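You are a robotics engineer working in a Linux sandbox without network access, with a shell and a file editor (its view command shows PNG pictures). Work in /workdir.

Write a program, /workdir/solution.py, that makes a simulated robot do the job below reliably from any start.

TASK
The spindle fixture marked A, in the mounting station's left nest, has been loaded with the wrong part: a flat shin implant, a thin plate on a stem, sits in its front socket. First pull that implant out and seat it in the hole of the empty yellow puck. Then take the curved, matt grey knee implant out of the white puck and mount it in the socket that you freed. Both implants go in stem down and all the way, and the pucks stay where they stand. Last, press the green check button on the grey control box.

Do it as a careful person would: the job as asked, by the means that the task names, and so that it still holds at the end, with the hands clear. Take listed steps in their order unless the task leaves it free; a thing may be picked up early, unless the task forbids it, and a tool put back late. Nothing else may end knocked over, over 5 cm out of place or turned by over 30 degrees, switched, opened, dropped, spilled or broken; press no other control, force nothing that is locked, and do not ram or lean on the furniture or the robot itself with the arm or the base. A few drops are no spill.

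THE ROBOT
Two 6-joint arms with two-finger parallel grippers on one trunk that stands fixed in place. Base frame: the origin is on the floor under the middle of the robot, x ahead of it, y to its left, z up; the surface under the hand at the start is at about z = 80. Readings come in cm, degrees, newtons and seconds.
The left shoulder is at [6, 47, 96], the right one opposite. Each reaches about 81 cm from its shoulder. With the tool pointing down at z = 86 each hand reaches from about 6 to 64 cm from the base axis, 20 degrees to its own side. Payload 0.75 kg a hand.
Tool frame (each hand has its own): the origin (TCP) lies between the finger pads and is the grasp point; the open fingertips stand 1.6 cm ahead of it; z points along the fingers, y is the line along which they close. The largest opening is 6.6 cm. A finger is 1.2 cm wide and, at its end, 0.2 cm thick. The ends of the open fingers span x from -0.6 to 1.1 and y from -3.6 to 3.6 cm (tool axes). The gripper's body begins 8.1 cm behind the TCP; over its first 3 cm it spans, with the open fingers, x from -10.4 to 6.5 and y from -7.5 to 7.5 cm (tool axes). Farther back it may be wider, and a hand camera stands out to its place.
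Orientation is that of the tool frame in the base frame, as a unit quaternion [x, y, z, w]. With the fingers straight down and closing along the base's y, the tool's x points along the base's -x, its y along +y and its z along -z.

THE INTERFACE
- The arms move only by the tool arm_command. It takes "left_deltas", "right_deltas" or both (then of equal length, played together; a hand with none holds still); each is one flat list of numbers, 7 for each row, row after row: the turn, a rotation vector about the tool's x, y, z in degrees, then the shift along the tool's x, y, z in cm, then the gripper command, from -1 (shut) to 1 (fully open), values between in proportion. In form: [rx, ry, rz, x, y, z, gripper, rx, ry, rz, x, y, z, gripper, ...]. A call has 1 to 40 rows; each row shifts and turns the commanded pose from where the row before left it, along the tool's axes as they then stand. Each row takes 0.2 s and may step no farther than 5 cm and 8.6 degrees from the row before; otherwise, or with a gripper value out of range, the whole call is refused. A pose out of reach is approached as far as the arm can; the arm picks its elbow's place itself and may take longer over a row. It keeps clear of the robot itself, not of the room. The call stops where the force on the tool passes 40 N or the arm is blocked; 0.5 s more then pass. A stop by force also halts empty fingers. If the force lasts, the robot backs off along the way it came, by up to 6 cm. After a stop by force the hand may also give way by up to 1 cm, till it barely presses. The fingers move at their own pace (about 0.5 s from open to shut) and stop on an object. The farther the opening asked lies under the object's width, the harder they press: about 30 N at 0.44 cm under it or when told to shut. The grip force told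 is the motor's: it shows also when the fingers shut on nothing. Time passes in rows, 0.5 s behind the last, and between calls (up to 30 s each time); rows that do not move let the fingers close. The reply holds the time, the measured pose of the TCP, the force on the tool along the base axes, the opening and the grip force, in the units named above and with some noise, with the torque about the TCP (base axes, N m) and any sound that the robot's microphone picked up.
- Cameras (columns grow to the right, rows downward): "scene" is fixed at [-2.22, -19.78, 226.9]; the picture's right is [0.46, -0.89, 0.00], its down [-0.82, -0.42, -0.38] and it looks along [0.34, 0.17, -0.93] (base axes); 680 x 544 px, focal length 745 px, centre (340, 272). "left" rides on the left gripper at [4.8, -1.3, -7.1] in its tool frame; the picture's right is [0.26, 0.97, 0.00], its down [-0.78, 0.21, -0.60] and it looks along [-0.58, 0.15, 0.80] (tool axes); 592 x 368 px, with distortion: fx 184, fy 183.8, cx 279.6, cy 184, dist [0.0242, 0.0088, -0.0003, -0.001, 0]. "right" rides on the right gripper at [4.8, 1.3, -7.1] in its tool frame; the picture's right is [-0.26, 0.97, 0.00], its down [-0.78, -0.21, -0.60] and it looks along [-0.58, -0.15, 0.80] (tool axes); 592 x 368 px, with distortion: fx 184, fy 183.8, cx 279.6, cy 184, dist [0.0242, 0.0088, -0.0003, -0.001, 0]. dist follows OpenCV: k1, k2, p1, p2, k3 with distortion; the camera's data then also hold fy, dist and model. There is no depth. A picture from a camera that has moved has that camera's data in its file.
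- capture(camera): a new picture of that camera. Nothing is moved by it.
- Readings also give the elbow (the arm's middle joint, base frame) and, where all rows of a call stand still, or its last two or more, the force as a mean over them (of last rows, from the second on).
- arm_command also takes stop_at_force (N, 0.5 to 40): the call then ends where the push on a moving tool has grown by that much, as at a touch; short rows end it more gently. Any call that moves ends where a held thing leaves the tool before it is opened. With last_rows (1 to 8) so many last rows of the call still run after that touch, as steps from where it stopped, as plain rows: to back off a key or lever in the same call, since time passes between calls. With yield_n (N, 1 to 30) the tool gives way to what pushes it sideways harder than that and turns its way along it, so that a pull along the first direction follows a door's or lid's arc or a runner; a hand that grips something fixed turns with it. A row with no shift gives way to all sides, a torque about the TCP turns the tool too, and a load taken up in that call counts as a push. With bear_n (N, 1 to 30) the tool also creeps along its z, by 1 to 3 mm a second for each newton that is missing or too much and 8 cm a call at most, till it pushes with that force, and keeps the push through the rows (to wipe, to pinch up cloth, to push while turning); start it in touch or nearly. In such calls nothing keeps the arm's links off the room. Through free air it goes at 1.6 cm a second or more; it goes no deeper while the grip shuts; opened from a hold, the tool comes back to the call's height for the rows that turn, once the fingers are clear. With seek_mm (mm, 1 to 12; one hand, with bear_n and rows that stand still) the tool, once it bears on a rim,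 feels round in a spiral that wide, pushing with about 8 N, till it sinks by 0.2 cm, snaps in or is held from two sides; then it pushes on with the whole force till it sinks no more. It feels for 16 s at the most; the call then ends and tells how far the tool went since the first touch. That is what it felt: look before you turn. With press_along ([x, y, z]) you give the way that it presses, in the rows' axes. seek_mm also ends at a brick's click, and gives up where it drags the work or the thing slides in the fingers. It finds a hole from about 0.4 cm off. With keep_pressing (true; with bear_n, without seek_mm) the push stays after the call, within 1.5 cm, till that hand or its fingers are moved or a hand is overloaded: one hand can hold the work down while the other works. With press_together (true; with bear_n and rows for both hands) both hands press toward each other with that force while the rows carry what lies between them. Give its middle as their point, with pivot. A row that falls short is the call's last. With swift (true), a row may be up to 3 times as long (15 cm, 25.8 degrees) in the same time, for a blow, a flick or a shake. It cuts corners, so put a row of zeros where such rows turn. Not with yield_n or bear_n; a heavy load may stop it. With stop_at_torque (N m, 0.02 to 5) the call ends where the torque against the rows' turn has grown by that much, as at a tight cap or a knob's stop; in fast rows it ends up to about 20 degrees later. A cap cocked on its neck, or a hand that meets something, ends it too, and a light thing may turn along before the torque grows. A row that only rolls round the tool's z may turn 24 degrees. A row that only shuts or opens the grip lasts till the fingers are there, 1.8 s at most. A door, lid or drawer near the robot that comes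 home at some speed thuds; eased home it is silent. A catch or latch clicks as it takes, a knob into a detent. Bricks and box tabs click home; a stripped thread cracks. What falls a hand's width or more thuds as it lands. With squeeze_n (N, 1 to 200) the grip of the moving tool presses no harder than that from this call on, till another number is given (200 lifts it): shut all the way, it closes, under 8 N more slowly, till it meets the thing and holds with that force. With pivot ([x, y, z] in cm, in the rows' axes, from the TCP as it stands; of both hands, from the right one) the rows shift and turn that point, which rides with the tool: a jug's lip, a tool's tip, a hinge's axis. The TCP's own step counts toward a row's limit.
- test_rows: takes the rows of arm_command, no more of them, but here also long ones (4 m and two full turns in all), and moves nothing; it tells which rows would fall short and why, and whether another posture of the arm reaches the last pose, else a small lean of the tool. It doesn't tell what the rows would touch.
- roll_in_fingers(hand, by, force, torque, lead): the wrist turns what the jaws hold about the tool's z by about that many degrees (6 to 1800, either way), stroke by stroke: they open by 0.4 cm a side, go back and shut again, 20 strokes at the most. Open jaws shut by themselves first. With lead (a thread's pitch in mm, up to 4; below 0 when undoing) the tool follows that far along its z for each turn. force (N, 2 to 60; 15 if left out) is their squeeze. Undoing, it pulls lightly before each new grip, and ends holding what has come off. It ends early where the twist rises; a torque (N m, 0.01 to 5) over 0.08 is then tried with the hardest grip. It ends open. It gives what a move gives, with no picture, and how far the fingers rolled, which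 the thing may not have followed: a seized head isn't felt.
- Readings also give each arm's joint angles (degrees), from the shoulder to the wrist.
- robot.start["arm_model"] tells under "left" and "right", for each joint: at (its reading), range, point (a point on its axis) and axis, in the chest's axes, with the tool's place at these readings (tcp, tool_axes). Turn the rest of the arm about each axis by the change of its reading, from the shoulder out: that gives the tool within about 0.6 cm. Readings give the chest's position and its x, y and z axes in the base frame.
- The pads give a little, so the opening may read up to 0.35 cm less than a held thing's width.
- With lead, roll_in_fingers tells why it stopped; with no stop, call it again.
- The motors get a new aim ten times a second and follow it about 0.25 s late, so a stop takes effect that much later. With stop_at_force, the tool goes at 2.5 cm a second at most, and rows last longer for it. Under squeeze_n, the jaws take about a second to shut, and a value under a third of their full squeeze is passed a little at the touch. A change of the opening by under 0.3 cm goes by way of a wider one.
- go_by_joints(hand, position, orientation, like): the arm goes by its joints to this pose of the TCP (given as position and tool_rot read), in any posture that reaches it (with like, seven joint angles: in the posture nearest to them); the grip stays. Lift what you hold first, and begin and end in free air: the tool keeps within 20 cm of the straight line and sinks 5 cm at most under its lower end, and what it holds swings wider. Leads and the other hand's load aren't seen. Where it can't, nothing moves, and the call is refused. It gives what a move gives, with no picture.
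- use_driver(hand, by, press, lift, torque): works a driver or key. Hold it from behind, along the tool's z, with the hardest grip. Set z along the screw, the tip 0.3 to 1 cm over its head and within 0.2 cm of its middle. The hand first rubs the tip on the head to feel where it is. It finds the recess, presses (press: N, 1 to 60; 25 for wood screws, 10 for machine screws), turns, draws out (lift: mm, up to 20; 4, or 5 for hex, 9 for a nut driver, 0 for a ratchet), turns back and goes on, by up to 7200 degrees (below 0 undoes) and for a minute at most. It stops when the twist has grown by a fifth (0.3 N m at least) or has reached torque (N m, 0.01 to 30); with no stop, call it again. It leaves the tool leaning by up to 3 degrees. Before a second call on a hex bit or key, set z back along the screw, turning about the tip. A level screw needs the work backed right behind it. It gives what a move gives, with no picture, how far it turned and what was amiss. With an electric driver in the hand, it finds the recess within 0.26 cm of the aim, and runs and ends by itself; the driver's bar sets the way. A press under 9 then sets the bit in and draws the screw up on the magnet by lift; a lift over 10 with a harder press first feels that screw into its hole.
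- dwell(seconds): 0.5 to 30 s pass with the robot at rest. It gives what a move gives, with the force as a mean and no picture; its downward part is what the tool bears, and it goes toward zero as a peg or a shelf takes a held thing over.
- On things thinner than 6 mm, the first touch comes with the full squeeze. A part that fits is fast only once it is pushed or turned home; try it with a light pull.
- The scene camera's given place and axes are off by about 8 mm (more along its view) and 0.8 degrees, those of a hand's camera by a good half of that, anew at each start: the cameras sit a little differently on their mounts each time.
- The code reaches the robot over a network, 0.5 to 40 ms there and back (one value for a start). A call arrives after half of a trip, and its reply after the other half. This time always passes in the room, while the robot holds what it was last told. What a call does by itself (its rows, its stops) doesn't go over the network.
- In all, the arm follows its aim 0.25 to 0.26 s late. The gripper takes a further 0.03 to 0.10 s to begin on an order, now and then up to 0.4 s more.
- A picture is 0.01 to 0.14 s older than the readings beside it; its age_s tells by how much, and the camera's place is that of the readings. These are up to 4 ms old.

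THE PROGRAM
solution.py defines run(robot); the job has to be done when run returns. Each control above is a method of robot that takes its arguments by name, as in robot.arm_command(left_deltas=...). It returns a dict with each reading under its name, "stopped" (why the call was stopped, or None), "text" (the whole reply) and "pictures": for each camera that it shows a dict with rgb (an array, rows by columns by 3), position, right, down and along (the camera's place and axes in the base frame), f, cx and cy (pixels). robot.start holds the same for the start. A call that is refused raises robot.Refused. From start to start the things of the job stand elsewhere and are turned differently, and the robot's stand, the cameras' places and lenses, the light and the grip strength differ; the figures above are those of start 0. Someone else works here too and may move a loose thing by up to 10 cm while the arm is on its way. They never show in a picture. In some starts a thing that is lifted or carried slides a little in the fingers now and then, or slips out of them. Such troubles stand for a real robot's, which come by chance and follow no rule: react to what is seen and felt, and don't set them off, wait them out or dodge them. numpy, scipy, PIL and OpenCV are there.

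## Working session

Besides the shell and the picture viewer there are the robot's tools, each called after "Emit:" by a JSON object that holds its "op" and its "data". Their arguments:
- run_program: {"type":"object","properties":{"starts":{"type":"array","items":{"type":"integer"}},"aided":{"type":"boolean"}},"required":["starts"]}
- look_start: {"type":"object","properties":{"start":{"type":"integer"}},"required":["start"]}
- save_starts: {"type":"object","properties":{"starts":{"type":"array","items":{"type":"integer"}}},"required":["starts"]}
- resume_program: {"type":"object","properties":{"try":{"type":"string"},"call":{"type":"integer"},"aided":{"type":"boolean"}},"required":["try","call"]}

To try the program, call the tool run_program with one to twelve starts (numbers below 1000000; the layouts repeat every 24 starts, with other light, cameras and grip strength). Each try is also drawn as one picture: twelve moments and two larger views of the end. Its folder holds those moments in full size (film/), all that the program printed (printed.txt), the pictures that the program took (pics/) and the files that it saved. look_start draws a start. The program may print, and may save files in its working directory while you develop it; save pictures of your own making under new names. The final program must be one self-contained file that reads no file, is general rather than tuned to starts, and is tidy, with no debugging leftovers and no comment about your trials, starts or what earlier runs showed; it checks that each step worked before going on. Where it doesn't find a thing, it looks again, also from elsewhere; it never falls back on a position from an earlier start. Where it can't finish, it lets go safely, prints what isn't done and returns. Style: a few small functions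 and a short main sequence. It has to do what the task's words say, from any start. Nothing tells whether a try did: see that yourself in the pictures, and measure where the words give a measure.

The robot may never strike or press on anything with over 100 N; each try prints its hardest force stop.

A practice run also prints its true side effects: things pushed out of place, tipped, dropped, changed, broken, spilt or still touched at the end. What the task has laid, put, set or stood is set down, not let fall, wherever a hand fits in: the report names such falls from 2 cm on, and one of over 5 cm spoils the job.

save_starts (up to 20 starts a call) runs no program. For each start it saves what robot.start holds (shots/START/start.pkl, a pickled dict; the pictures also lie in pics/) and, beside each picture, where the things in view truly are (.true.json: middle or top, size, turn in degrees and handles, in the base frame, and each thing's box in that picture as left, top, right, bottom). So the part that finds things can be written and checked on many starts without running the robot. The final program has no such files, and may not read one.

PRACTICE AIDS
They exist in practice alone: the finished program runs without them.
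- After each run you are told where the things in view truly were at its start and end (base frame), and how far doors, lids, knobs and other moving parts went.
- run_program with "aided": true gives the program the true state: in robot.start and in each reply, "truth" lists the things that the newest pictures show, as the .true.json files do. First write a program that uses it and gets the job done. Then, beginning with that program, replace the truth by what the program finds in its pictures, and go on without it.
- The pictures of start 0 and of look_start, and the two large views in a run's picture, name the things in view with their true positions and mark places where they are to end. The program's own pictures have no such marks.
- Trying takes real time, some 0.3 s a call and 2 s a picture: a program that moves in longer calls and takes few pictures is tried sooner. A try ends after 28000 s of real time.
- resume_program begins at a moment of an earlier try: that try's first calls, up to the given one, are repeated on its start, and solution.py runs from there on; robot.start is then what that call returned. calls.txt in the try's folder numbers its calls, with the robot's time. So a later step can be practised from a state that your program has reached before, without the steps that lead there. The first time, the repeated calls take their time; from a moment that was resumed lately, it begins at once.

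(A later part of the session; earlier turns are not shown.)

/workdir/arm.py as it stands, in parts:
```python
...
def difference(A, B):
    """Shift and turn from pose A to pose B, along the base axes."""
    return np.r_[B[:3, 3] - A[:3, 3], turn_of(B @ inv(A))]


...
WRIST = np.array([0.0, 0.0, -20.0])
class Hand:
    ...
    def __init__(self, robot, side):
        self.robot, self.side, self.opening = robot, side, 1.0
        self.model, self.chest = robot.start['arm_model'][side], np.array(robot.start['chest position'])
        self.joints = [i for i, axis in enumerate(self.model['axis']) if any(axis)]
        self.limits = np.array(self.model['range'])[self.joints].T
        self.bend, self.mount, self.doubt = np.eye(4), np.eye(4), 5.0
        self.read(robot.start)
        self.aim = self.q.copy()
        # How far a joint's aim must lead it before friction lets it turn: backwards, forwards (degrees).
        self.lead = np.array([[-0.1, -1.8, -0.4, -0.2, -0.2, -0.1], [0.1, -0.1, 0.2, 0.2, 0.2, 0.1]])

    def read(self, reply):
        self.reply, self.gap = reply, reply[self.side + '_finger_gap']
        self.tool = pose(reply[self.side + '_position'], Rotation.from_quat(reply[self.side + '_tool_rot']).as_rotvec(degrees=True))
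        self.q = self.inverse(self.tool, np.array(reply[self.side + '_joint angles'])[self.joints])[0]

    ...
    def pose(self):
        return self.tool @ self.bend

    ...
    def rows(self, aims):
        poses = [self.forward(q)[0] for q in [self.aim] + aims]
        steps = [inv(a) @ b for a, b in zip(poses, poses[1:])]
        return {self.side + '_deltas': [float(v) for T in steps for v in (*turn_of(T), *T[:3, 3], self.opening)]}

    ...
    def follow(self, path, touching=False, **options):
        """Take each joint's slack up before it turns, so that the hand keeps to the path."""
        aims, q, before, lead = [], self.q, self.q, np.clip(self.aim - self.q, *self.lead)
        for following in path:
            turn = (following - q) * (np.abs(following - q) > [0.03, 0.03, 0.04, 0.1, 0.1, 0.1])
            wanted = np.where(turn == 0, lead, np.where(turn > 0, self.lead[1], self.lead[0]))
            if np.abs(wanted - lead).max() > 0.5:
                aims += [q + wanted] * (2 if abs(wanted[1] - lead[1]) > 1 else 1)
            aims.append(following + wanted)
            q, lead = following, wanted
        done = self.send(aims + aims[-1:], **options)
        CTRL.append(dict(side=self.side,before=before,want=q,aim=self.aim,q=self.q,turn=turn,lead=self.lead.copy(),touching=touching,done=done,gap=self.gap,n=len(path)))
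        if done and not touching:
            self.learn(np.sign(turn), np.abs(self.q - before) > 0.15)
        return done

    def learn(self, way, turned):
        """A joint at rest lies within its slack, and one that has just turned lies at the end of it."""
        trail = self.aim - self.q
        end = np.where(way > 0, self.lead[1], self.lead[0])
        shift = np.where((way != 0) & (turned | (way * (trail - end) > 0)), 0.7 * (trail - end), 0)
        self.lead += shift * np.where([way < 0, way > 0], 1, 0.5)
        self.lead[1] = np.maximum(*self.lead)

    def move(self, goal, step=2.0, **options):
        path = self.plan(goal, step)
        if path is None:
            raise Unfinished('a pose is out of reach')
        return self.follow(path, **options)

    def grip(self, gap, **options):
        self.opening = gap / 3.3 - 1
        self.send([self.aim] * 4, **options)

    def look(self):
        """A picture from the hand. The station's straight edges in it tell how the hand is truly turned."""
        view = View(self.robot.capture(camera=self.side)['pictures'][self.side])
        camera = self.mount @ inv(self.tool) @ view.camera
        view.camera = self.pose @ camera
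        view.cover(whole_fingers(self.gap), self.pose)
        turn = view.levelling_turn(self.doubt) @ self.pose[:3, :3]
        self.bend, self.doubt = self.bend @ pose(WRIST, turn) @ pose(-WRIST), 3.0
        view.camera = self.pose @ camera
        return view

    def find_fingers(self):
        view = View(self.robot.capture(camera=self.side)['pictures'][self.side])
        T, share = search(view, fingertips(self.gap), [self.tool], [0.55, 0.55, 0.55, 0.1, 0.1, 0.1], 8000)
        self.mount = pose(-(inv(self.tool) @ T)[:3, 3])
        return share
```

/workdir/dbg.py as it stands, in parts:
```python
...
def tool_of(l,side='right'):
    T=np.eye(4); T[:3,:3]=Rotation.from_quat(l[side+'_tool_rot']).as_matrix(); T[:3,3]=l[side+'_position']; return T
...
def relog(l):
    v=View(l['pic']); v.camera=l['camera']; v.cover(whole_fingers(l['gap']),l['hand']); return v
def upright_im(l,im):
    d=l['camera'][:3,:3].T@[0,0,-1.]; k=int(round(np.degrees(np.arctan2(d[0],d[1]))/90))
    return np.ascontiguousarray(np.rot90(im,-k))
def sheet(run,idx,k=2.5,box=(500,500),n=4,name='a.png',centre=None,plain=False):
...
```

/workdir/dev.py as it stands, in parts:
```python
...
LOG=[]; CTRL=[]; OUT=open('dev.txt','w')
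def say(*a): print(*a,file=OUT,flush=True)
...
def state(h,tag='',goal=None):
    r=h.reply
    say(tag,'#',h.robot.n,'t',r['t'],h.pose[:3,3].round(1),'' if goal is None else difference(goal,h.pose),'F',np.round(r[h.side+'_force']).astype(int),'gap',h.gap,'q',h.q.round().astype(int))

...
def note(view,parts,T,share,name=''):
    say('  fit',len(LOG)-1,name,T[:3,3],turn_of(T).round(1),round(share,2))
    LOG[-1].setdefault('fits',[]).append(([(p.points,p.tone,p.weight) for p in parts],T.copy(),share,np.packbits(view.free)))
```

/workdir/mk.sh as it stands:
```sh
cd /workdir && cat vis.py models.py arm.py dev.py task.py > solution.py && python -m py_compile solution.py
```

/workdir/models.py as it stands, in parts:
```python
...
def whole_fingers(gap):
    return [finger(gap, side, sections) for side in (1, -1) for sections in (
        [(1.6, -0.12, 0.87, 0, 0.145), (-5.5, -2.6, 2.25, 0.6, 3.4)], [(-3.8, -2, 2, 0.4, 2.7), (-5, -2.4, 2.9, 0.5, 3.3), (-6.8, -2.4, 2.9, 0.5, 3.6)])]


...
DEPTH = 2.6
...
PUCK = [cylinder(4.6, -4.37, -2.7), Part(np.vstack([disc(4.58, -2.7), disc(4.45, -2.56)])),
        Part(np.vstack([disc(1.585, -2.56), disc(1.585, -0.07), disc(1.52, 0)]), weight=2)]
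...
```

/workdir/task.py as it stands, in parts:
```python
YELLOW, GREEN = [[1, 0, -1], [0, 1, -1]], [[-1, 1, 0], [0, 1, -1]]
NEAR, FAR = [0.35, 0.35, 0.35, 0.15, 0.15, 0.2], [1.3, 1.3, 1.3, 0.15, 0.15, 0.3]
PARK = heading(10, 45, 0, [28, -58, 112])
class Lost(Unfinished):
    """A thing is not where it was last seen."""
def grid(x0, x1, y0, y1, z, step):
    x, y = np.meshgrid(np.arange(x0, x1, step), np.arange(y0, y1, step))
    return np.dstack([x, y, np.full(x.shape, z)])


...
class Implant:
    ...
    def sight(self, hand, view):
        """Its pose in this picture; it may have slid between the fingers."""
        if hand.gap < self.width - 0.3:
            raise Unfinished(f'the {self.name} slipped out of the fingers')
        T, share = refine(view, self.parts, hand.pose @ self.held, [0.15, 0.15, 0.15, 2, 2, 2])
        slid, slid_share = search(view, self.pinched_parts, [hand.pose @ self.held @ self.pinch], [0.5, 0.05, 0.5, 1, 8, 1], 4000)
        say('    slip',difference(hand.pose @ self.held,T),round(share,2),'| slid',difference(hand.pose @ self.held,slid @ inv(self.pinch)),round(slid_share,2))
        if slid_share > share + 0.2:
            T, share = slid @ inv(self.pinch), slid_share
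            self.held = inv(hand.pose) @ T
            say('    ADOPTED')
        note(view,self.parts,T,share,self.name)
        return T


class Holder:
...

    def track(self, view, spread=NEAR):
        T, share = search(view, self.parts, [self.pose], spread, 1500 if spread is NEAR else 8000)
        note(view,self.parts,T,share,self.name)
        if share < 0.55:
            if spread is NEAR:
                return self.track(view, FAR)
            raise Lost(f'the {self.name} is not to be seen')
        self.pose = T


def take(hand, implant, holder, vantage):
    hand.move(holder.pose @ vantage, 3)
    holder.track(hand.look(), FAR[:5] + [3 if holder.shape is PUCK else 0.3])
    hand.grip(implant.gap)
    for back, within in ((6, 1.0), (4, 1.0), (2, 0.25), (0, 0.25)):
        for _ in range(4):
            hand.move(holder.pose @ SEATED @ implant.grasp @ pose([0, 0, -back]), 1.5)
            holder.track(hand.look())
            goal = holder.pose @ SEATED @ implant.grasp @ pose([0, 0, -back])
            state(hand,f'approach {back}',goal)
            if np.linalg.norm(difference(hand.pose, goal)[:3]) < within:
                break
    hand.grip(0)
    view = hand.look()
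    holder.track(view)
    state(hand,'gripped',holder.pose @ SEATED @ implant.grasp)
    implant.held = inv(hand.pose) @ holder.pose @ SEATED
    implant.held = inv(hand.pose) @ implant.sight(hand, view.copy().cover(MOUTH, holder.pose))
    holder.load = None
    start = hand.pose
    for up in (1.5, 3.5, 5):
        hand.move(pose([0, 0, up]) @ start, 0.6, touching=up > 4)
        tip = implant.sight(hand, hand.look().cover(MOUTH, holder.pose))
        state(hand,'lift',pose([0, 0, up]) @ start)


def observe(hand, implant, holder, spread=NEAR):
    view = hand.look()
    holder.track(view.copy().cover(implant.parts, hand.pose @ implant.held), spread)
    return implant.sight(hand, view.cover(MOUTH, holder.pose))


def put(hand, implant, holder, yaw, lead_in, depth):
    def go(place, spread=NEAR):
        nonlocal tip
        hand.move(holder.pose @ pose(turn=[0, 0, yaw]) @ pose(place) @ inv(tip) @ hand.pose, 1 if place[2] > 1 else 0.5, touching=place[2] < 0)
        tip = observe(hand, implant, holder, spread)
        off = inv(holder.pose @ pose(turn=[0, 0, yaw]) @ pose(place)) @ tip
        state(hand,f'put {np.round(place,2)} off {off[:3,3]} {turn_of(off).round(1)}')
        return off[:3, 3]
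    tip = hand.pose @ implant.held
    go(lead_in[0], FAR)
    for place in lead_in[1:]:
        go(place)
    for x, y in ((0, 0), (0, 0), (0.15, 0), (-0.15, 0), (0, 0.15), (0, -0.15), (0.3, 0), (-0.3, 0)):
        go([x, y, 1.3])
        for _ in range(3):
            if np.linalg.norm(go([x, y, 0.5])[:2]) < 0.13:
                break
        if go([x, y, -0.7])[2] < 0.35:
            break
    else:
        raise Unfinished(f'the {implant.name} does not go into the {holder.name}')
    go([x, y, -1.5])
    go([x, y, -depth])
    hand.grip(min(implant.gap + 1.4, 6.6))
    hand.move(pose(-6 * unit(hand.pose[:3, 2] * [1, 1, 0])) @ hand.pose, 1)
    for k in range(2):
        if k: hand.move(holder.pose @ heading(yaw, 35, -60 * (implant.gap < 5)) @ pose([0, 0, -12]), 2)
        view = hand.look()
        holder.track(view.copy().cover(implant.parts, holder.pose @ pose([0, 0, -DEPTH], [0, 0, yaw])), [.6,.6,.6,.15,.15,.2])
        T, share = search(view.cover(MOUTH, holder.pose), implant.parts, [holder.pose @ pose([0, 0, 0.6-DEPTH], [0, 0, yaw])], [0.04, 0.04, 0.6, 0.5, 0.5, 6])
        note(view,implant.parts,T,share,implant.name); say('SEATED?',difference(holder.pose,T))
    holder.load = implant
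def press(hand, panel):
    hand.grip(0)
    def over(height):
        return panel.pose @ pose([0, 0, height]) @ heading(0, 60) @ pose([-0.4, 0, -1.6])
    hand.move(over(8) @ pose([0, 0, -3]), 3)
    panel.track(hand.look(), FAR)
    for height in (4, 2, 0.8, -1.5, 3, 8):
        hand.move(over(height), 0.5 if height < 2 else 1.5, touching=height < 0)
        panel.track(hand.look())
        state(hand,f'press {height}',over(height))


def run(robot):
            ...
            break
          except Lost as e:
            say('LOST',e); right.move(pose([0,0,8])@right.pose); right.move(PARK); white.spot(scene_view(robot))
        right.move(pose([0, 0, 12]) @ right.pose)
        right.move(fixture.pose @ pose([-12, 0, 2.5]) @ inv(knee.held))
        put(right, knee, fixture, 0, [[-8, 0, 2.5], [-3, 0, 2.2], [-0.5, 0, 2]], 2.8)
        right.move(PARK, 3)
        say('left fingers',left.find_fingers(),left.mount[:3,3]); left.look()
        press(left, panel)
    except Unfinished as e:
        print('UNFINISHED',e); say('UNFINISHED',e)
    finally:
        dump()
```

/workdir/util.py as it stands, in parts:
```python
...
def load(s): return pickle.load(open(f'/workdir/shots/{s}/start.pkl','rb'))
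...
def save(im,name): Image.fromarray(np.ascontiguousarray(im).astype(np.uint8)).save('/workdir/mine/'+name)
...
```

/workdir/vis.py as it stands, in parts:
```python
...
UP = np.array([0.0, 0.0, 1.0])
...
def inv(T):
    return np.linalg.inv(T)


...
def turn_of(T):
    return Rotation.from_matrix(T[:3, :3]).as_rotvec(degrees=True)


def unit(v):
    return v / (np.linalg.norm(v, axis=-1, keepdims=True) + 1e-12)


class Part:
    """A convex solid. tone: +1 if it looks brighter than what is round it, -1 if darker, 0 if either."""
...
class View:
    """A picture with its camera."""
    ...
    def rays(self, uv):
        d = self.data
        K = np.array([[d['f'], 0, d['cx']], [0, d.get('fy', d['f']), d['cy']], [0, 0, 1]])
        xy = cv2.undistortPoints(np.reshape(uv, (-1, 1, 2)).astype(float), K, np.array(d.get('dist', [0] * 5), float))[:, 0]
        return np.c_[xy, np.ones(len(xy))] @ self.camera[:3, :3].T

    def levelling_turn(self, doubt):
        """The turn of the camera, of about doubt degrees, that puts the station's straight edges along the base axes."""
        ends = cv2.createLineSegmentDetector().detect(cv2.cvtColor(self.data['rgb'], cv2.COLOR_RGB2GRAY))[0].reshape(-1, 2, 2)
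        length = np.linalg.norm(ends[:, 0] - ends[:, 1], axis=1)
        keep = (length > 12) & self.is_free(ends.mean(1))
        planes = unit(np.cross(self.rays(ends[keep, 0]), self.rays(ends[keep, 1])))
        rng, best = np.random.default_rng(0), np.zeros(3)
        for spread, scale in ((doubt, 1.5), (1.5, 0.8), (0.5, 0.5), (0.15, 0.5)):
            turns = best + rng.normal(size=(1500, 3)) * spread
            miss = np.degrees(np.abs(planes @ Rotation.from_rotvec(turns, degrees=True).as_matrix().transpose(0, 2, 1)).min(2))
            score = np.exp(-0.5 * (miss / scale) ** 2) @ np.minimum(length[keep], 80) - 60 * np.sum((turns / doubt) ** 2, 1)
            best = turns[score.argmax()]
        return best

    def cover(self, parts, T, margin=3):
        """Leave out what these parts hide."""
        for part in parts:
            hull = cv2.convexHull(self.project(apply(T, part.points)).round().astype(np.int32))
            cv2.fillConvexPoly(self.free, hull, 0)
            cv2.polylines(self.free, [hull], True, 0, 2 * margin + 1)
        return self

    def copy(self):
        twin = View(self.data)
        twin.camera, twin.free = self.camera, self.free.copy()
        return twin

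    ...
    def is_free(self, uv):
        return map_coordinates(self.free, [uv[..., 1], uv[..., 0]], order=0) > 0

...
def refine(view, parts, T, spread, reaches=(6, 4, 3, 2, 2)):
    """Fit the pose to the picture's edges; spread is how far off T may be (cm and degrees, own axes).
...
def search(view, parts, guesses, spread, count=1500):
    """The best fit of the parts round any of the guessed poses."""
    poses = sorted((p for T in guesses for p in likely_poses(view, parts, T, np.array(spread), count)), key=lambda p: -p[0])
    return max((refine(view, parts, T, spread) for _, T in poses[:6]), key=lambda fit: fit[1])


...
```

View /workdir/mine/a.png

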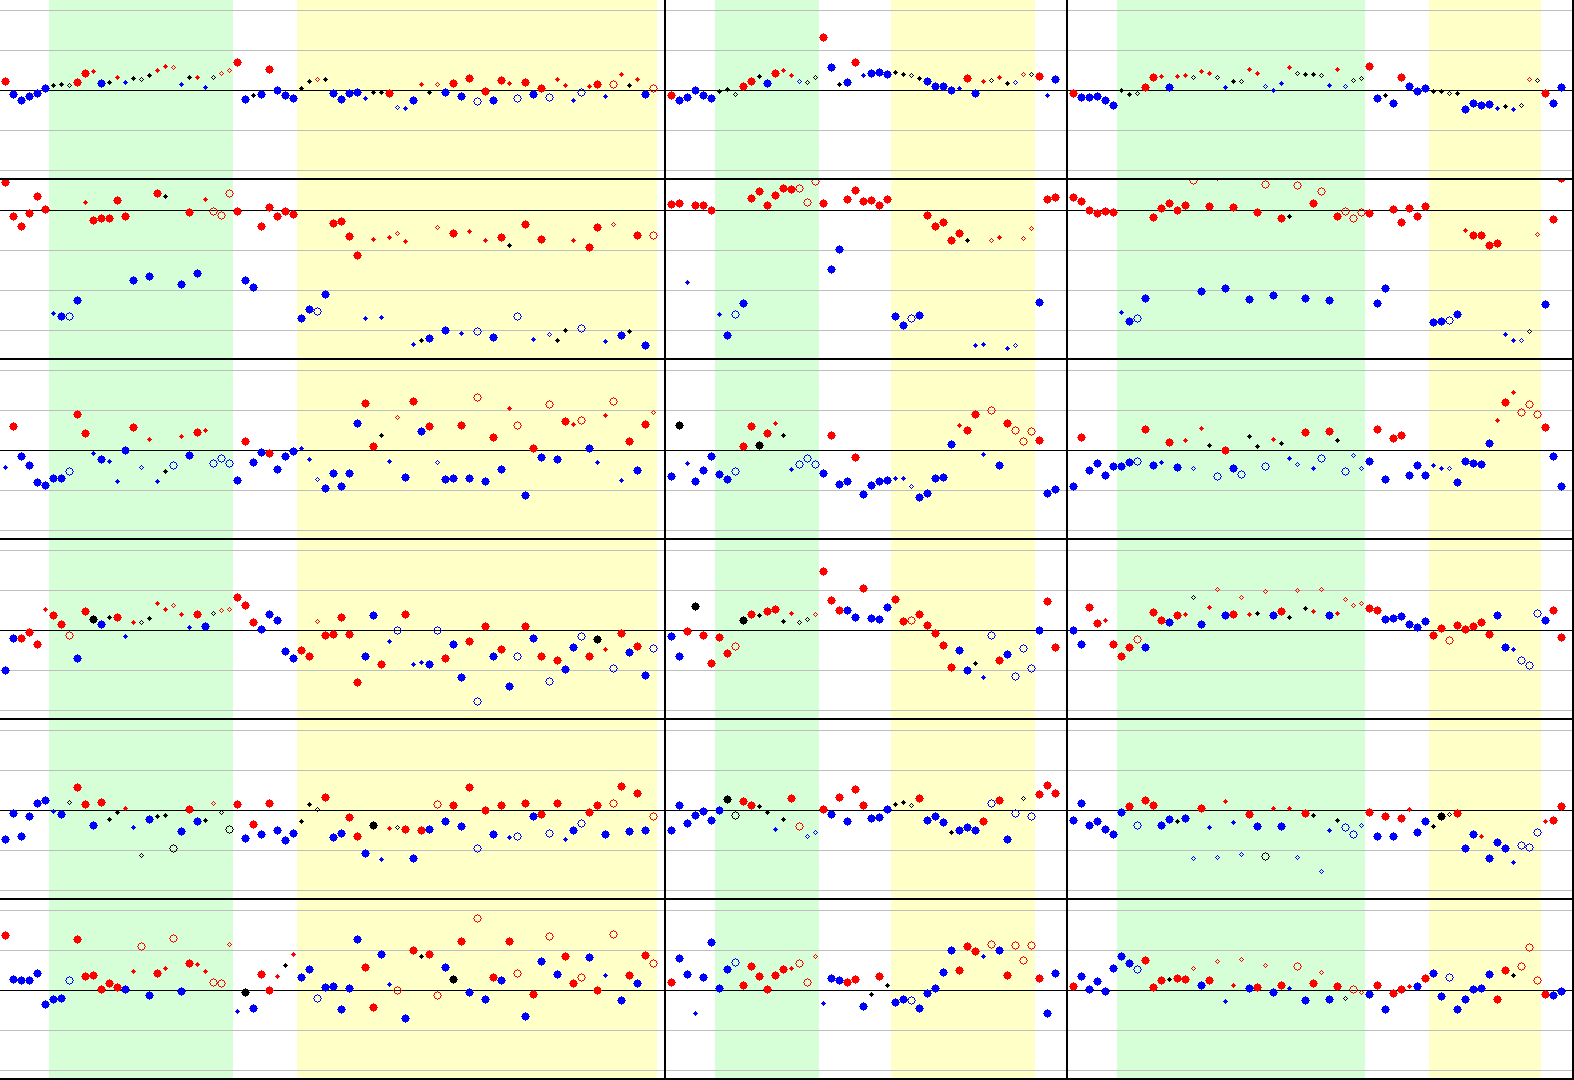

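```bash
cd /workdir && cp task.py task_v2.py && python - <<'E'
s=open('arm.py').read()
s=s.replace("""        shift = np.where((way != 0) & (turned | (way * (trail - end) > 0)), 0.7 * (trail - end), 0)
        self.lead += shift * np.where([way < 0, way > 0], 1, 0.5)
        self.lead[1] = np.maximum(*self.lead)
""","""        self.lead += np.where((way != 0) & (turned | (way * (trail - end) > 0)), 0.5 * (trail - end), 0)
""")
s=s.replace("[[-0.1, -1.8, -0.4, -0.2, -0.2, -0.1], [0.1, -0.1, 0.2, 0.2, 0.2, 0.1]]","[[-0.1, -2.1, -0.4, -0.1, -0.2, -0.1], [0.1, 0.0, 0.4, 0.1, 0.1, 0.1]]")
s=s.replace("[0.03, 0.03, 0.04, 0.1, 0.1, 0.1]","[0.03, 0.08, 0.08, 0.1, 0.1, 0.1]")
open('arm.py','w').write(s)
s=open('task.py').read()
s=s.replace("if slid_share > share + 0.2:","if False:")
a=s.index("    for x, y in ((0, 0), (0, 0)"); b=s.index("    hand.grip(min(")
s=s[:a]+'''    for k,(x, y) in enumerate(((0.35, 0), (0, 0.35), (-0.35, 0), (0, -0.35), (0.6,0), (0, 0))):
        go([x, y, 1.3])
        go([x, y, 0.4])
        q0=hand.q; p0=hand.pose
        r=hand.robot.arm_command(**hand.rows([hand.aim]*3),bear_n=6,seek_mm=12,press_along=[float(v) for v in -hand.pose[2,:3]])
        hand.read(r); say('SEEK',difference(p0,hand.pose))
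        tip = observe(hand, implant, holder); state(hand,f'put after seek {(inv(holder.pose @ pose(turn=[0, 0, yaw]))@tip)[:3,3]}')
        say('put truth',[(t['name'][:9],t.get('centre',t.get('top')),t.get('tilt')) for t in LOG[-1]['truth'] if 'implant' in t['name'] or 'socket' in t['name']])
        hand.aim=hand.q.copy()
        if k<5:
            hand.move(pose([0,0,1.5])@hand.pose,0.5,touching=True,stop_at_force=0.5); state(hand,'put resync')
            tip = observe(hand, implant, holder)
'''+s[b:]
s=s.replace("        press(left, panel)\n","")
open('task.py','w').write(s)
E
sh mk.sh
```

```text
(no output)
```

Emit:
{"op": "run_program", "data": {"starts": [5], "aided": true}}

```text
start 5: the program ran to its end; ended at 22 s after 17 calls; force stops 0; side effects: tibial is still touched; picture: runs/015_start5/film.png
truly, at the start (base frame, cm): flat shin implant middle [69.4, -19.0, 105.6], turned -90.0 degrees; yellow puck socket top [40.0, -29.8, 82.0], turned -79.0 degrees; matt knee implant middle [44.0, -11.0, 85.9], turned -90.0 degrees; check button middle [61.7, 35.0, 86.8], slid to -0.0 (shut 0.0, open 0.5); carrier puck middle [40.0, -29.8, 82.3], turned -79.0 degrees; emergency stop button middle [62.7, 52.8, 88.7], slid to 0.0 (shut 0.0, open 0.9); nest selector switch middle [62.0, 46.5, 87.1], turned to -40.0 degrees (shut -40.0, open 40.0); turn button middle [61.7, 40.5, 86.8], slid to -0.0 (shut 0.0, open 0.5)
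truly, at the end (base frame, cm): flat shin implant middle [69.4, -19.1, 105.6], turned -90.0 degrees; matt knee implant middle [44.0, -11.0, 85.9], turned -90.0 degrees; fixture A socket 1 top [69.5, -19.0, 103.0], turned -90.0 degrees; check button middle [61.7, 35.0, 86.8], slid to -0.0 (shut 0.0, open 0.5); left turning nest middle [75.0, -19.0, 95.9], turned to 0.0 degrees (shut 0.0, open 360.0); spindle fixture middle [75.0, -19.0, 119.0], turned -90.0 degrees; catch tray middle [60.5, -20.0, 80.7], turned -90.0 degrees; right turning nest middle [75.0, -51.0, 95.9], turned to 0.0 degrees (shut 0.0, open 360.0); spindle fixture middle [86.5, 11.0, 101.0], turned -70.0 degrees; carrier puck middle [44.0, -11.0, 82.3], turned -90.0 degrees; carrier puck middle [40.0, -29.8, 82.3], turned -79.0 degrees; socket tray middle [66.5, 14.0, 81.7], turned -90.0 degrees; emergency stop button middle [62.7, 52.8, 88.7], slid to 0.0 (shut 0.0, open 0.9); nest selector switch middle [62.0, 46.5, 87.1], turned to -40.0 degrees (shut -40.0, open 40.0); turn button middle [61.7, 40.5, 86.8], slid to -0.0 (shut 0.0, open 0.5); catch tray middle [60.5, -52.0, 80.7], turned -90.0 degrees
truly, parts that move: check button slides from 0 (shut) to 5 (open) mm: -0 at the start, -0 to -0 on the way, -0 at the end; emergency stop button slides from 0 (shut) to 9 (open) mm: 0 at the start, 0 to 0 on the way, 0 at the end; nest selector switch turns from -40 (shut) to 40 (open) degrees: -40 at the start, -40 to -40 on the way, -40 at the end; turn button slides from 0 (shut) to 5 (open) mm: -0 at the start, -0 to -0 on the way, -0 at the end; left turning nest turns from 0 (shut) to 360 (open) degrees: -0 at the start, -0 to -0 on the way, 0 at the end; right turning nest turns from 0 (shut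) to 360 (open) degrees: 0 at the start, 0 to 0 on the way, 0 at the end
UNFINISHED the fixture is not to be seen
```

```bash
cd /workdir && grep  "put\|SEATED\|press\|!!\|yaw\|SEEK\|UNF\|LOST" runs/015_start5/dev.txt | sed 's/ q \[.*//' | cut -c1-330
```

```text
UNFINISHED the fixture is not to be seen
```

```bash
cd /workdir && cut -c1-150 runs/015_start5/dev.txt; grep -B3 -A3 "yaw\|UNF" runs/014_start3/dev.txt | cut -c1-150 | tail -12; python -c "
from dbg import *
sheet('015_start5',[3,6,7,8],k=1.6,box=None,n=4)"
```

```text
spot fixture [ 69.48 -18.91 105.84]
spot yellow [ 40.25 -29.5   84.6 ]
spot white [ 44.35 -11.    84.05]
spot panel [62.   34.75 87.4 ]
fingers 0.8229046434694661 [ 0.15  0.01 -0.45]
  fit 3 fixture [ 69.44 -18.23 105.57] [ 0.2 -0.1 -0.1] 0.7
  fit 4 fixture [ 69.4  -18.11 105.58] [0.  0.1 0.1] 0.71
approach 6 # 9 t 15.3 [ 60.8 -18.1 108.3] [ 0.06  0.07 -0.17  0.06  0.03  0.27] F [-15 -11  -2] gap 2.61 q [  40   24   89 -112   42   26]
  fit 5 fixture [ 69.42 -18.1  105.63] [ 0.1 -0.1  0.2] 0.69
approach 4 # 11 t 17.0 [ 62.6 -18.2 108.3] [-0.09 -0.11 -0.03 -0.24  0.06 -0.26] F [-16 -11  -1] gap 2.61 q [  38   26   84 -111   41   24]
  fit 6 fixture [ 69.38 -18.19 105.63] [-0.   0.1  0.1] 0.69
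approach 2 # 13 t 18.7 [ 64.8 -18.2 108.2] [ 0.06  0.05  0.01  0.02 -0.12 -0.21] F [-17 -11   0] gap 2.61 q [  37   30   79 -110   39   22]
  fit 7 fixture [ 69.42 -18.06 105.64] [-0.1 -0.1  0.2] 0.72
approach 0 # 15 t 20.4 [ 66.7 -18.  108.2] [0.01 0.02 0.13 0.25 0.05 0.55] F [-19 -12  -1] gap 2.61 q [  35   32   74 -109   36   20]
  fit 8 fixture [ 69.13 -18.57 106.53] [ 0.1 -0.4  0.4] 0.51
  fit 8 fixture [ 69.18 -18.55 106.51] [ 0.2 -0.6  0. ] 0.53
UNFINISHED the fixture is not to be seen
lift # 23 t 30.1 [ 67.1 -18.3 112.6] [-0.    0.13 -0.58 -0.57  1.32  0.48] F [ -1  -1 -10] gap 0.52 q [ 35  31  68 -94  34   6]
yaw -30 9.41918606883962 False
yaw -40 6.98304208636784 False
yaw -20 11.866250613411498 True
  fit 12 yellow [ 39.28 -26.5   84.56] [ 0.3 -0.   0.5] 0.87
    slip [-0.07  0.12  0.05  0.96  0.7  -0.04] 0.72 | slid [-0.06  0.14  0.05  1.2   0.52 -5.74] 0.72
  fit 12 shin [ 37.95 -27.32  89.1 ] [ -0.5   2.4 -21.9] 0.72
--
  fit 16 yellow [ 39.25 -26.46  82.91] [0.5 0.3 1.3] 0.53
  fit 16 yellow [ 39.25 -26.46  82.91] [0.3 0.4 0.5] 0.53
LOST the yellow is not to be seen
UNFINISHED a pose is out of reach
```

View /workdir/mine/a.png

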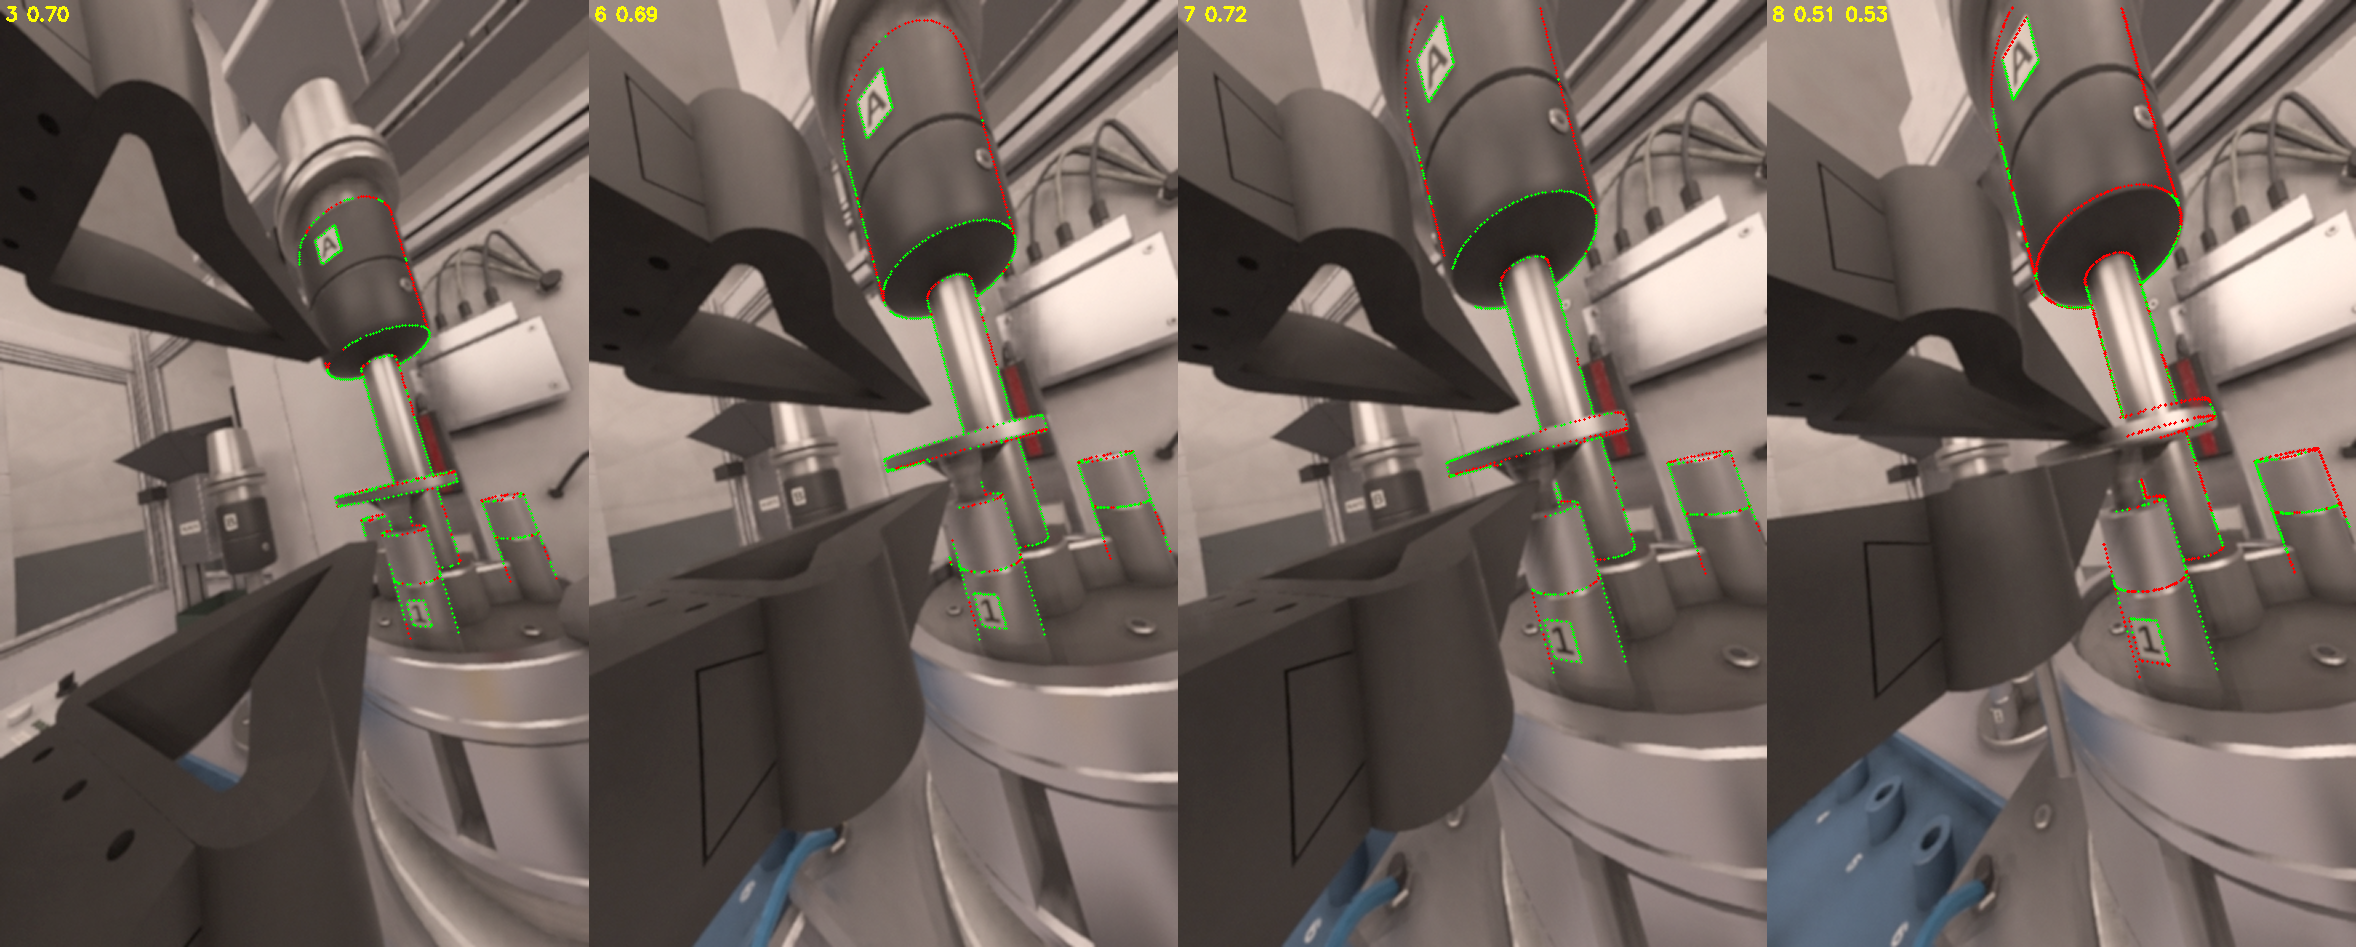

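```bash
cd /workdir && cat > an4.py <<'E'
from dbg import *
import sys
for run in sys.argv[1:]:
    L=pickle.load(open(f'runs/{run}/log.pkl','rb')); out=[]
    for i,l in enumerate(L):
        if 'hand' in l and l['cam']=='right':
            b=inv(tool_of(l['last']))@l['hand']; out.append(np.r_[i,turn_of(b),[f[2] for f in l['fits']][:1] or [0]])
    print(run); print(np.array(out).T.round(1))
E
python an4.py 015_start5 014_start3 014_start2 | cut -c1-260
```

```text
015_start5
[[ 2.   3.   4.   5.   6.   7.   8. ]
 [-2.4 -1.9 -1.8 -1.7 -1.6 -1.5  0.3]
 [-0.8  1.   0.5  0.4  0.5  0.2  1.2]
 [ 2.9  4.8  4.9  5.   5.   4.9  5.8]
 [ 0.   0.7  0.7  0.7  0.7  0.7  0.5]]
014_start3
[[ 2.   3.   4.   5.   6.   7.   8.   9.  10.  11.  12.  13.  14.  15.  16. ]
 [-1.9 -0.9 -0.7 -0.7 -0.6 -0.5 -0.2 -0.4  1.2  0.1 -1.7 -1.7 -3.  -4.3 -5.2]
 [-0.2  1.2  0.6  0.9  0.6  0.5  0.6  0.7  0.8  0.3  2.1  2.2  2.1  2.3  2.3]
 [-0.2  1.9  2.1  2.3  2.   2.1  2.1  2.2  2.7  2.2  0.8  0.6 -0.1 -0.4 -0.8]
 [ 0.   0.8  0.8  0.8  0.8  0.8  0.7  0.9  0.7  0.8  0.9  0.8  0.8  0.6  0.5]]
014_start2
[[ 2.   3.   4.   5.   6.   7.   8.   9.  10.  11.  12.  13.  14.  15.  16.  17.  18.  19.  20.  21.  22.  23.  24.  25.  26.  27.  28.  29.  30.  31.  32.  33.  34.  35.  36.  37.  38.  39.  40.  41.  42.  43.  44.
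  45.  46. ]
 [ 2.4  3.4  3.3  3.3  2.9  2.7  2.9  2.9  2.2  2.5  4.8  4.7  4.8  5.2  5.3  4.9  4.8  4.8  4.6  4.   3.3  0.1  0.2  0.4  0.3  0.3  0.3  0.5  0.9  1.   3.4  3.2  3.2  3.2  3.2  3.3  3.2  3.3  3.2  3.3  3.2  3.3  3.2
   3.   3.5]
 [ 4.1  1.6  1.9  2.   2.1  2.2  2.4  2.7  2.8  3.  -1.5 -1.8 -1.9 -2.3 -2.4 -2.6 -2.5 -2.4 -2.3 -1.4 -1.9 -4.1 -4.3 -4.1 -4.  -4.1 -4.1 -3.8 -3.9 -3.8  0.1  0.8  1.2  1.1  0.8  0.9  0.9  0.6  1.   0.6  0.7  0.4  0.3
  -0.9  1.2]
 [ 2.3  0.3  0.2  0.2  0.1 -0.1  0.1  0.  -0.1  0.2  2.   2.   2.   1.9  1.9  1.9  2.   2.   2.2  0.5 -0.1  0.6  0.5  0.5  0.3  0.3  0.3  0.3  0.5  0.4 -0.3 -0.3 -0.4 -0.3 -0.4 -0.2 -0.2 -0.3 -0.2 -0.2 -0.4 -0.3 -0.3
  -0.3 -0.1]
 [ 0.   0.7  0.7  0.7  0.7  0.7  0.7  0.9  0.8  0.7  0.8  0.8  0.8  0.7  0.7  0.7  0.7  0.8  0.9  0.8  0.8  0.8  0.8  0.8  0.8  0.8  0.6  0.7  0.7  0.6  0.7  0.6  0.7  0.7  0.7  0.7  0.7  0.7  0.7  0.7  0.7  0.7  0.7
   0.7  0.7]]
```

```bash
cd /workdir && cat > an5.py <<'E'
from dbg import *
def segs(v):
    ends = cv2.createLineSegmentDetector().detect(cv2.cvtColor(v.data['rgb'], cv2.COLOR_RGB2GRAY))[0].reshape(-1, 2, 2)
    length = np.linalg.norm(ends[:, 0] - ends[:, 1], axis=1)
    keep = (length > 12) & v.is_free(ends.mean(1)); ends,length=ends[keep],length[keep]
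    return ends,length,unit(np.cross(v.rays(ends[:, 0]), v.rays(ends[:, 1])))
ims=[]
for run,i in (('015_start5',7),('015_start5',8),('014_start3',13),('014_start3',16)):
    l=pickle.load(open(f'runs/{run}/log.pkl','rb'))[i]; v=relog(l)
    parts,T,sh,free=l['fits'][0]; w=v.copy(); w.free=np.unpackbits(free).reshape(v.free.shape)
    T2,s2=search(w,[Part(*p) for p in parts],[T],[.8,.8,.8,2,2,2],20000); print(run,i,sh,'free fit',turn_of(T2),T2[:3,3]-T[:3,3],s2)
    ends,length,planes=segs(v)
    for t in (np.zeros(3),-turn_of(T2)):
        miss=np.degrees(np.abs(planes@pose(turn=t)[:3,:3].T)); print('   score',np.exp(-.5*(miss.min(1)/.5)**2)@np.minimum(length,80))
    miss=np.degrees(np.abs(planes))
    im=cv2.resize(l['pic']['rgb'],None,fx=1.6,fy=1.6)
    for e,m in zip(ends,miss): cv2.line(im,tuple((e[0]*1.6).astype(int)),tuple((e[1]*1.6).astype(int)),[(255,0,0),(0,255,0),(0,80,255)][m.argmin()] if m.min()<.6 else (255,255,0),2 if m.min()<.6 else 1)
    ims.append(upright_im(l,im))
save(grid(ims,4),'a.png')
E
python an5.py
```

```text
015_start5 7 0.7199700460545263 free fit [-0.14 -0.11  0.3 ] [-0.01 -0.01  0.  ] 0.7182596316637284
   score 1853.874979341964
   score 1826.8316657703497
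015_start5 8 0.5139032954365705 free fit [ 0.77 -2.04 -0.77] [ 0.42  0.19 -0.22] 0.7075749443782364
   score 1741.504565867002
   score 1654.581357718102
014_start3 13 0.8016556601013791 free fit [ 0.4   0.33 -2.01] [-0.    0.    0.01] 0.813434353229779
   score 2236.939632824241
   score 963.4964911730643
014_start3 16 0.5278791011036098 free fit [0.45 4.05 3.83] [-0.22 -0.04  0.12] 0.7312591083659358
   score 2473.0834152303664
   score 618.21617964945
```

View /workdir/mine/a.png

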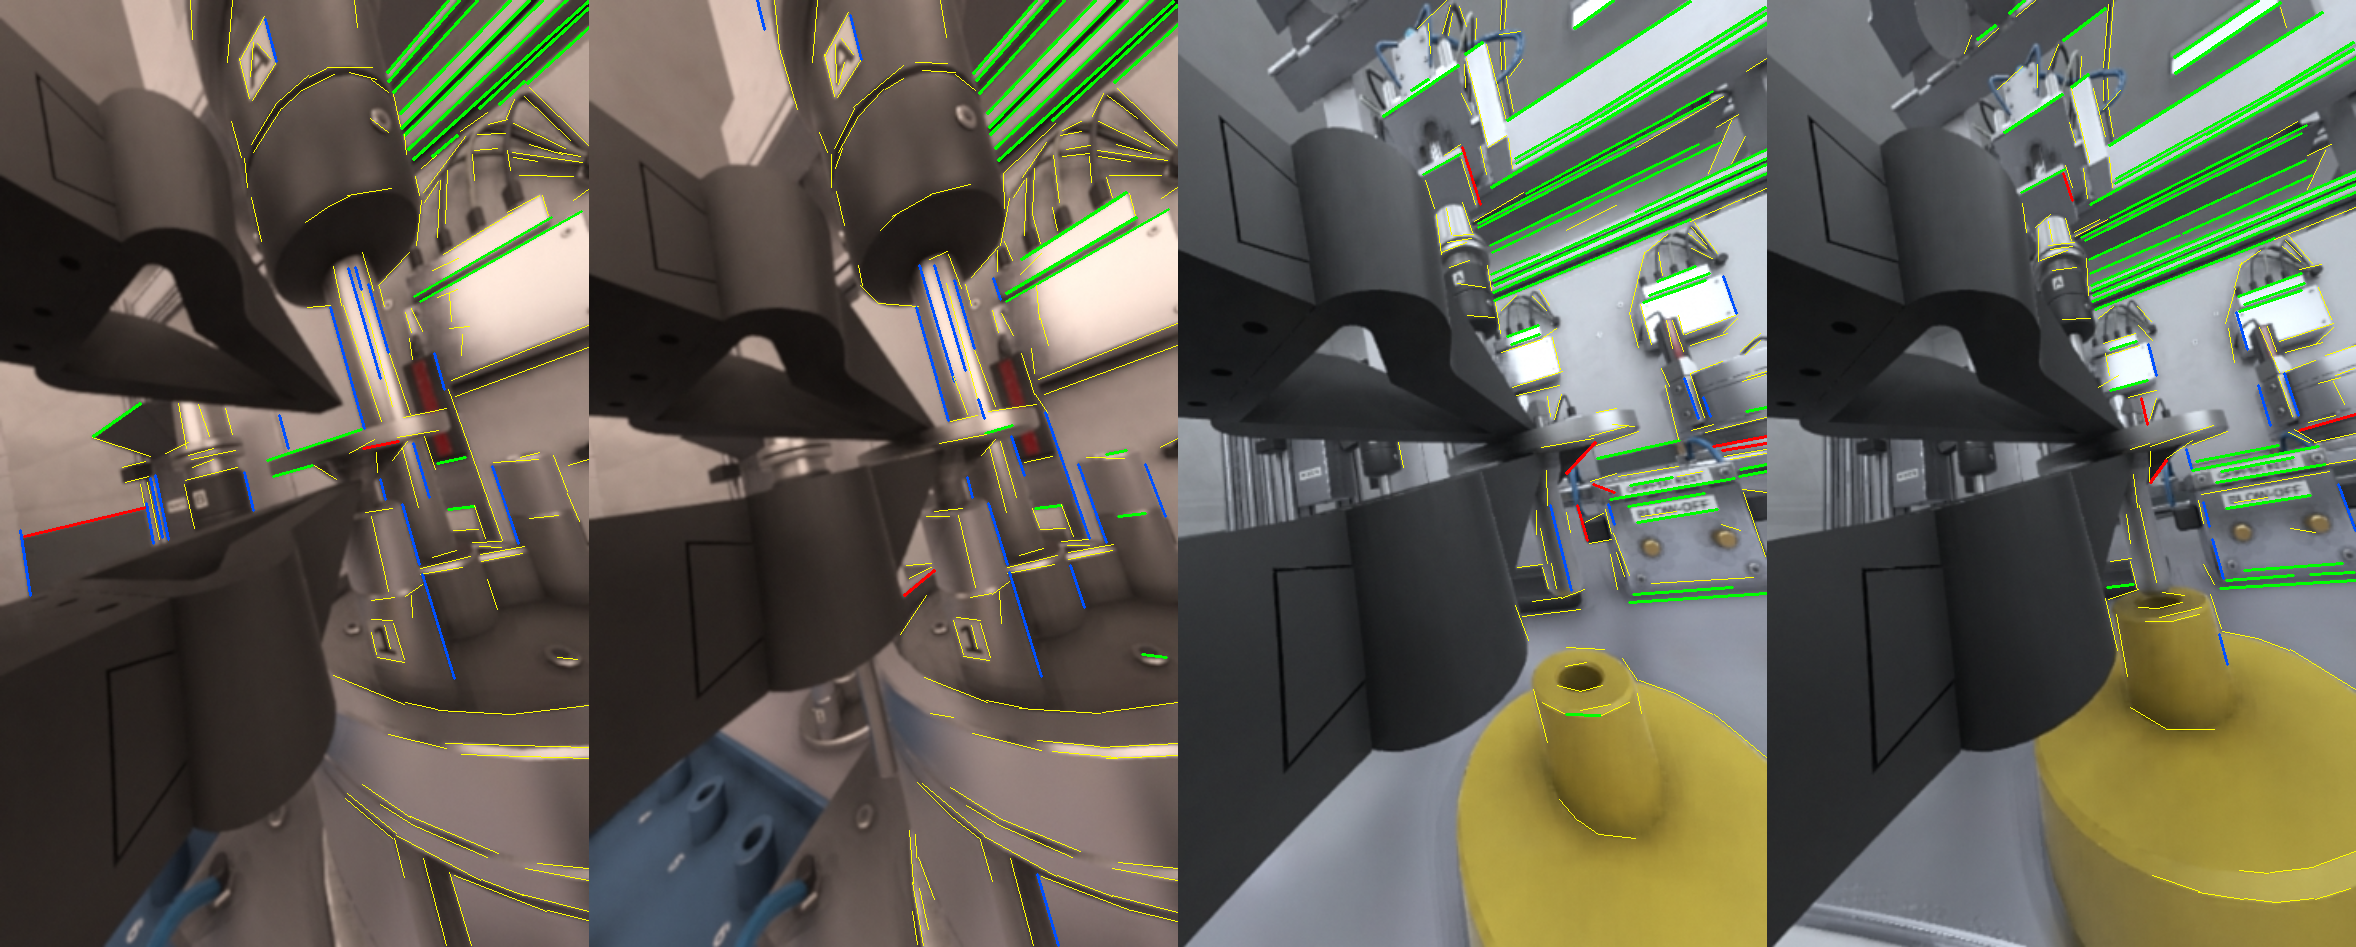

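```bash
cd /workdir && python - <<'E'
s=open('vis.py').read()
s=s.replace("for spread, scale in ((doubt, 1.5),","for spread, scale in ((doubt + 1, 1.5),")
open('vis.py','w').write(s)
s=open('arm.py').read()
a=s.index("    def look("); b=s.index("    def find_fingers(")
s=s[:a]+'''    def look(self):
        """A picture from the hand. The station's straight edges in it tell how the hand is truly turned."""
        view = View(self.robot.capture(camera=self.side)['pictures'][self.side])
        view.camera = self.pose @ self.mount @ inv(self.tool) @ view.camera
        view.cover(whole_fingers(self.gap), self.pose)
        doubt = min(1 + np.linalg.norm(difference(self.looked_from, self.tool)) / 10, 4)
        self.straighten(view, view.levelling_turn(doubt))
        self.looked_from = self.tool
        return view

    def straighten(self, view, turn):
        """The hand and its picture lie turned by this much more, round the wrist, than was thought."""
        before = self.pose
        self.bend = self.bend @ pose(WRIST, turn @ before[:3, :3]) @ pose(-WRIST)
        view.camera = self.pose @ inv(before) @ view.camera
        return self.pose @ inv(before)

'''+s[b:]
s=s.replace("self.bend, self.mount, self.doubt = np.eye(4), np.eye(4), 5.0","self.bend = self.mount = self.looked_from = np.eye(4)")
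open('arm.py','w').write(s)
s=open('task.py').read()
s=s.replace("NEAR, FAR = [0.35, 0.35, 0.35, 0.15, 0.15, 0.2], [1.3, 1.3, 1.3, 0.15, 0.15, 0.3]","NEAR, FAR = [0.35, 0.35, 0.35, 0.6, 0.6, 0.6], [1.3, 1.3, 1.3, 1.2, 1.2, 1.2]")
a=s.index("    def track("); b=s.index("def take(")
s=s[:a]+'''    def track(self, hand, spreads=(NEAR, FAR), hidden=None):
        """Look from the hand, and place it by that picture."""
        view = hand.look()
        clear = view.copy().cover(hidden.parts, hand.pose @ hidden.held) if hidden else view
        for spread in spreads:
            T, share = search(clear, self.parts, [self.pose], spread, 3000 if spread is NEAR else 12000)
            note(clear,self.parts,T,share,self.name)
            if share > 0.6:
                break
        if share < 0.55:
            raise Lost(f'the {self.name} is not to be seen')
        turn = np.degrees(np.cross(T[:3, 2], UP)) if self.shape is PUCK else -turn_of(T)
        self.pose = hand.straighten(view, turn) @ T
        redo(view, hand, self.pose @ inv(T))
        return view


'''+s[b:]
s=s.replace("holder.track(hand.look(), FAR[:5] + [3 if holder.shape is PUCK else 0.3])","holder.track(hand, [FAR[:5] + [3 if holder.shape is PUCK else 1.2]])")
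s=s.replace("holder.track(hand.look())","holder.track(hand)").replace("    view = hand.look()\n    holder.track(view)\n","    view = holder.track(hand)\n")
s=s.replace("""def observe(hand, implant, holder, spread=NEAR):
    view = hand.look()
    holder.track(view.copy().cover(implant.parts, hand.pose @ implant.held), spread)
""","""def observe(hand, implant, holder, spread=NEAR):
    view = holder.track(hand, (NEAR, FAR) if spread is NEAR else (FAR,), implant)
""")
s=s.replace("""        view = hand.look()
        holder.track(view.copy().cover(implant.parts, holder.pose @ pose([0, 0, -DEPTH], [0, 0, yaw])), [.6,.6,.6,.15,.15,.2])
""","""        implant.held = inv(hand.pose) @ holder.pose @ pose([0, 0, -DEPTH], [0, 0, yaw])
        view = holder.track(hand, (FAR,), implant)
""")
s=s.replace("panel.track(hand.look(), FAR)","panel.track(hand, (FAR,))").replace("panel.track(hand.look())","panel.track(hand)")
a=s.index("        T, share = refine(view, self.parts, hand.pose @ self.held"); b=s.index("        note(view,self.parts,T,share,self.name)\n        return T")
s=s[:a]+'''        T, share = refine(view, self.pinched_parts, hand.pose @ self.held @ self.pinch, [0.1, 0.1, 0.1, 1.5, 1.5, 1.5])
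        T = T @ inv(self.pinch)
        say('    slip',difference(hand.pose @ self.held,T),round(share,2))
'''+s[b:]
open('task.py','w').write(s)
s=open('dev.py').read()
s+='''def redo(view,hand,change):
    l=LOG[-1]; l.update(camera=view.camera.copy(),hand=hand.pose.copy()); l['fits']=[(f[0],change@f[1],f[2],f[3]) for f in l['fits']]
'''
open('dev.py','w').write(s)
E
sh mk.sh
```

```text
(no output)
```

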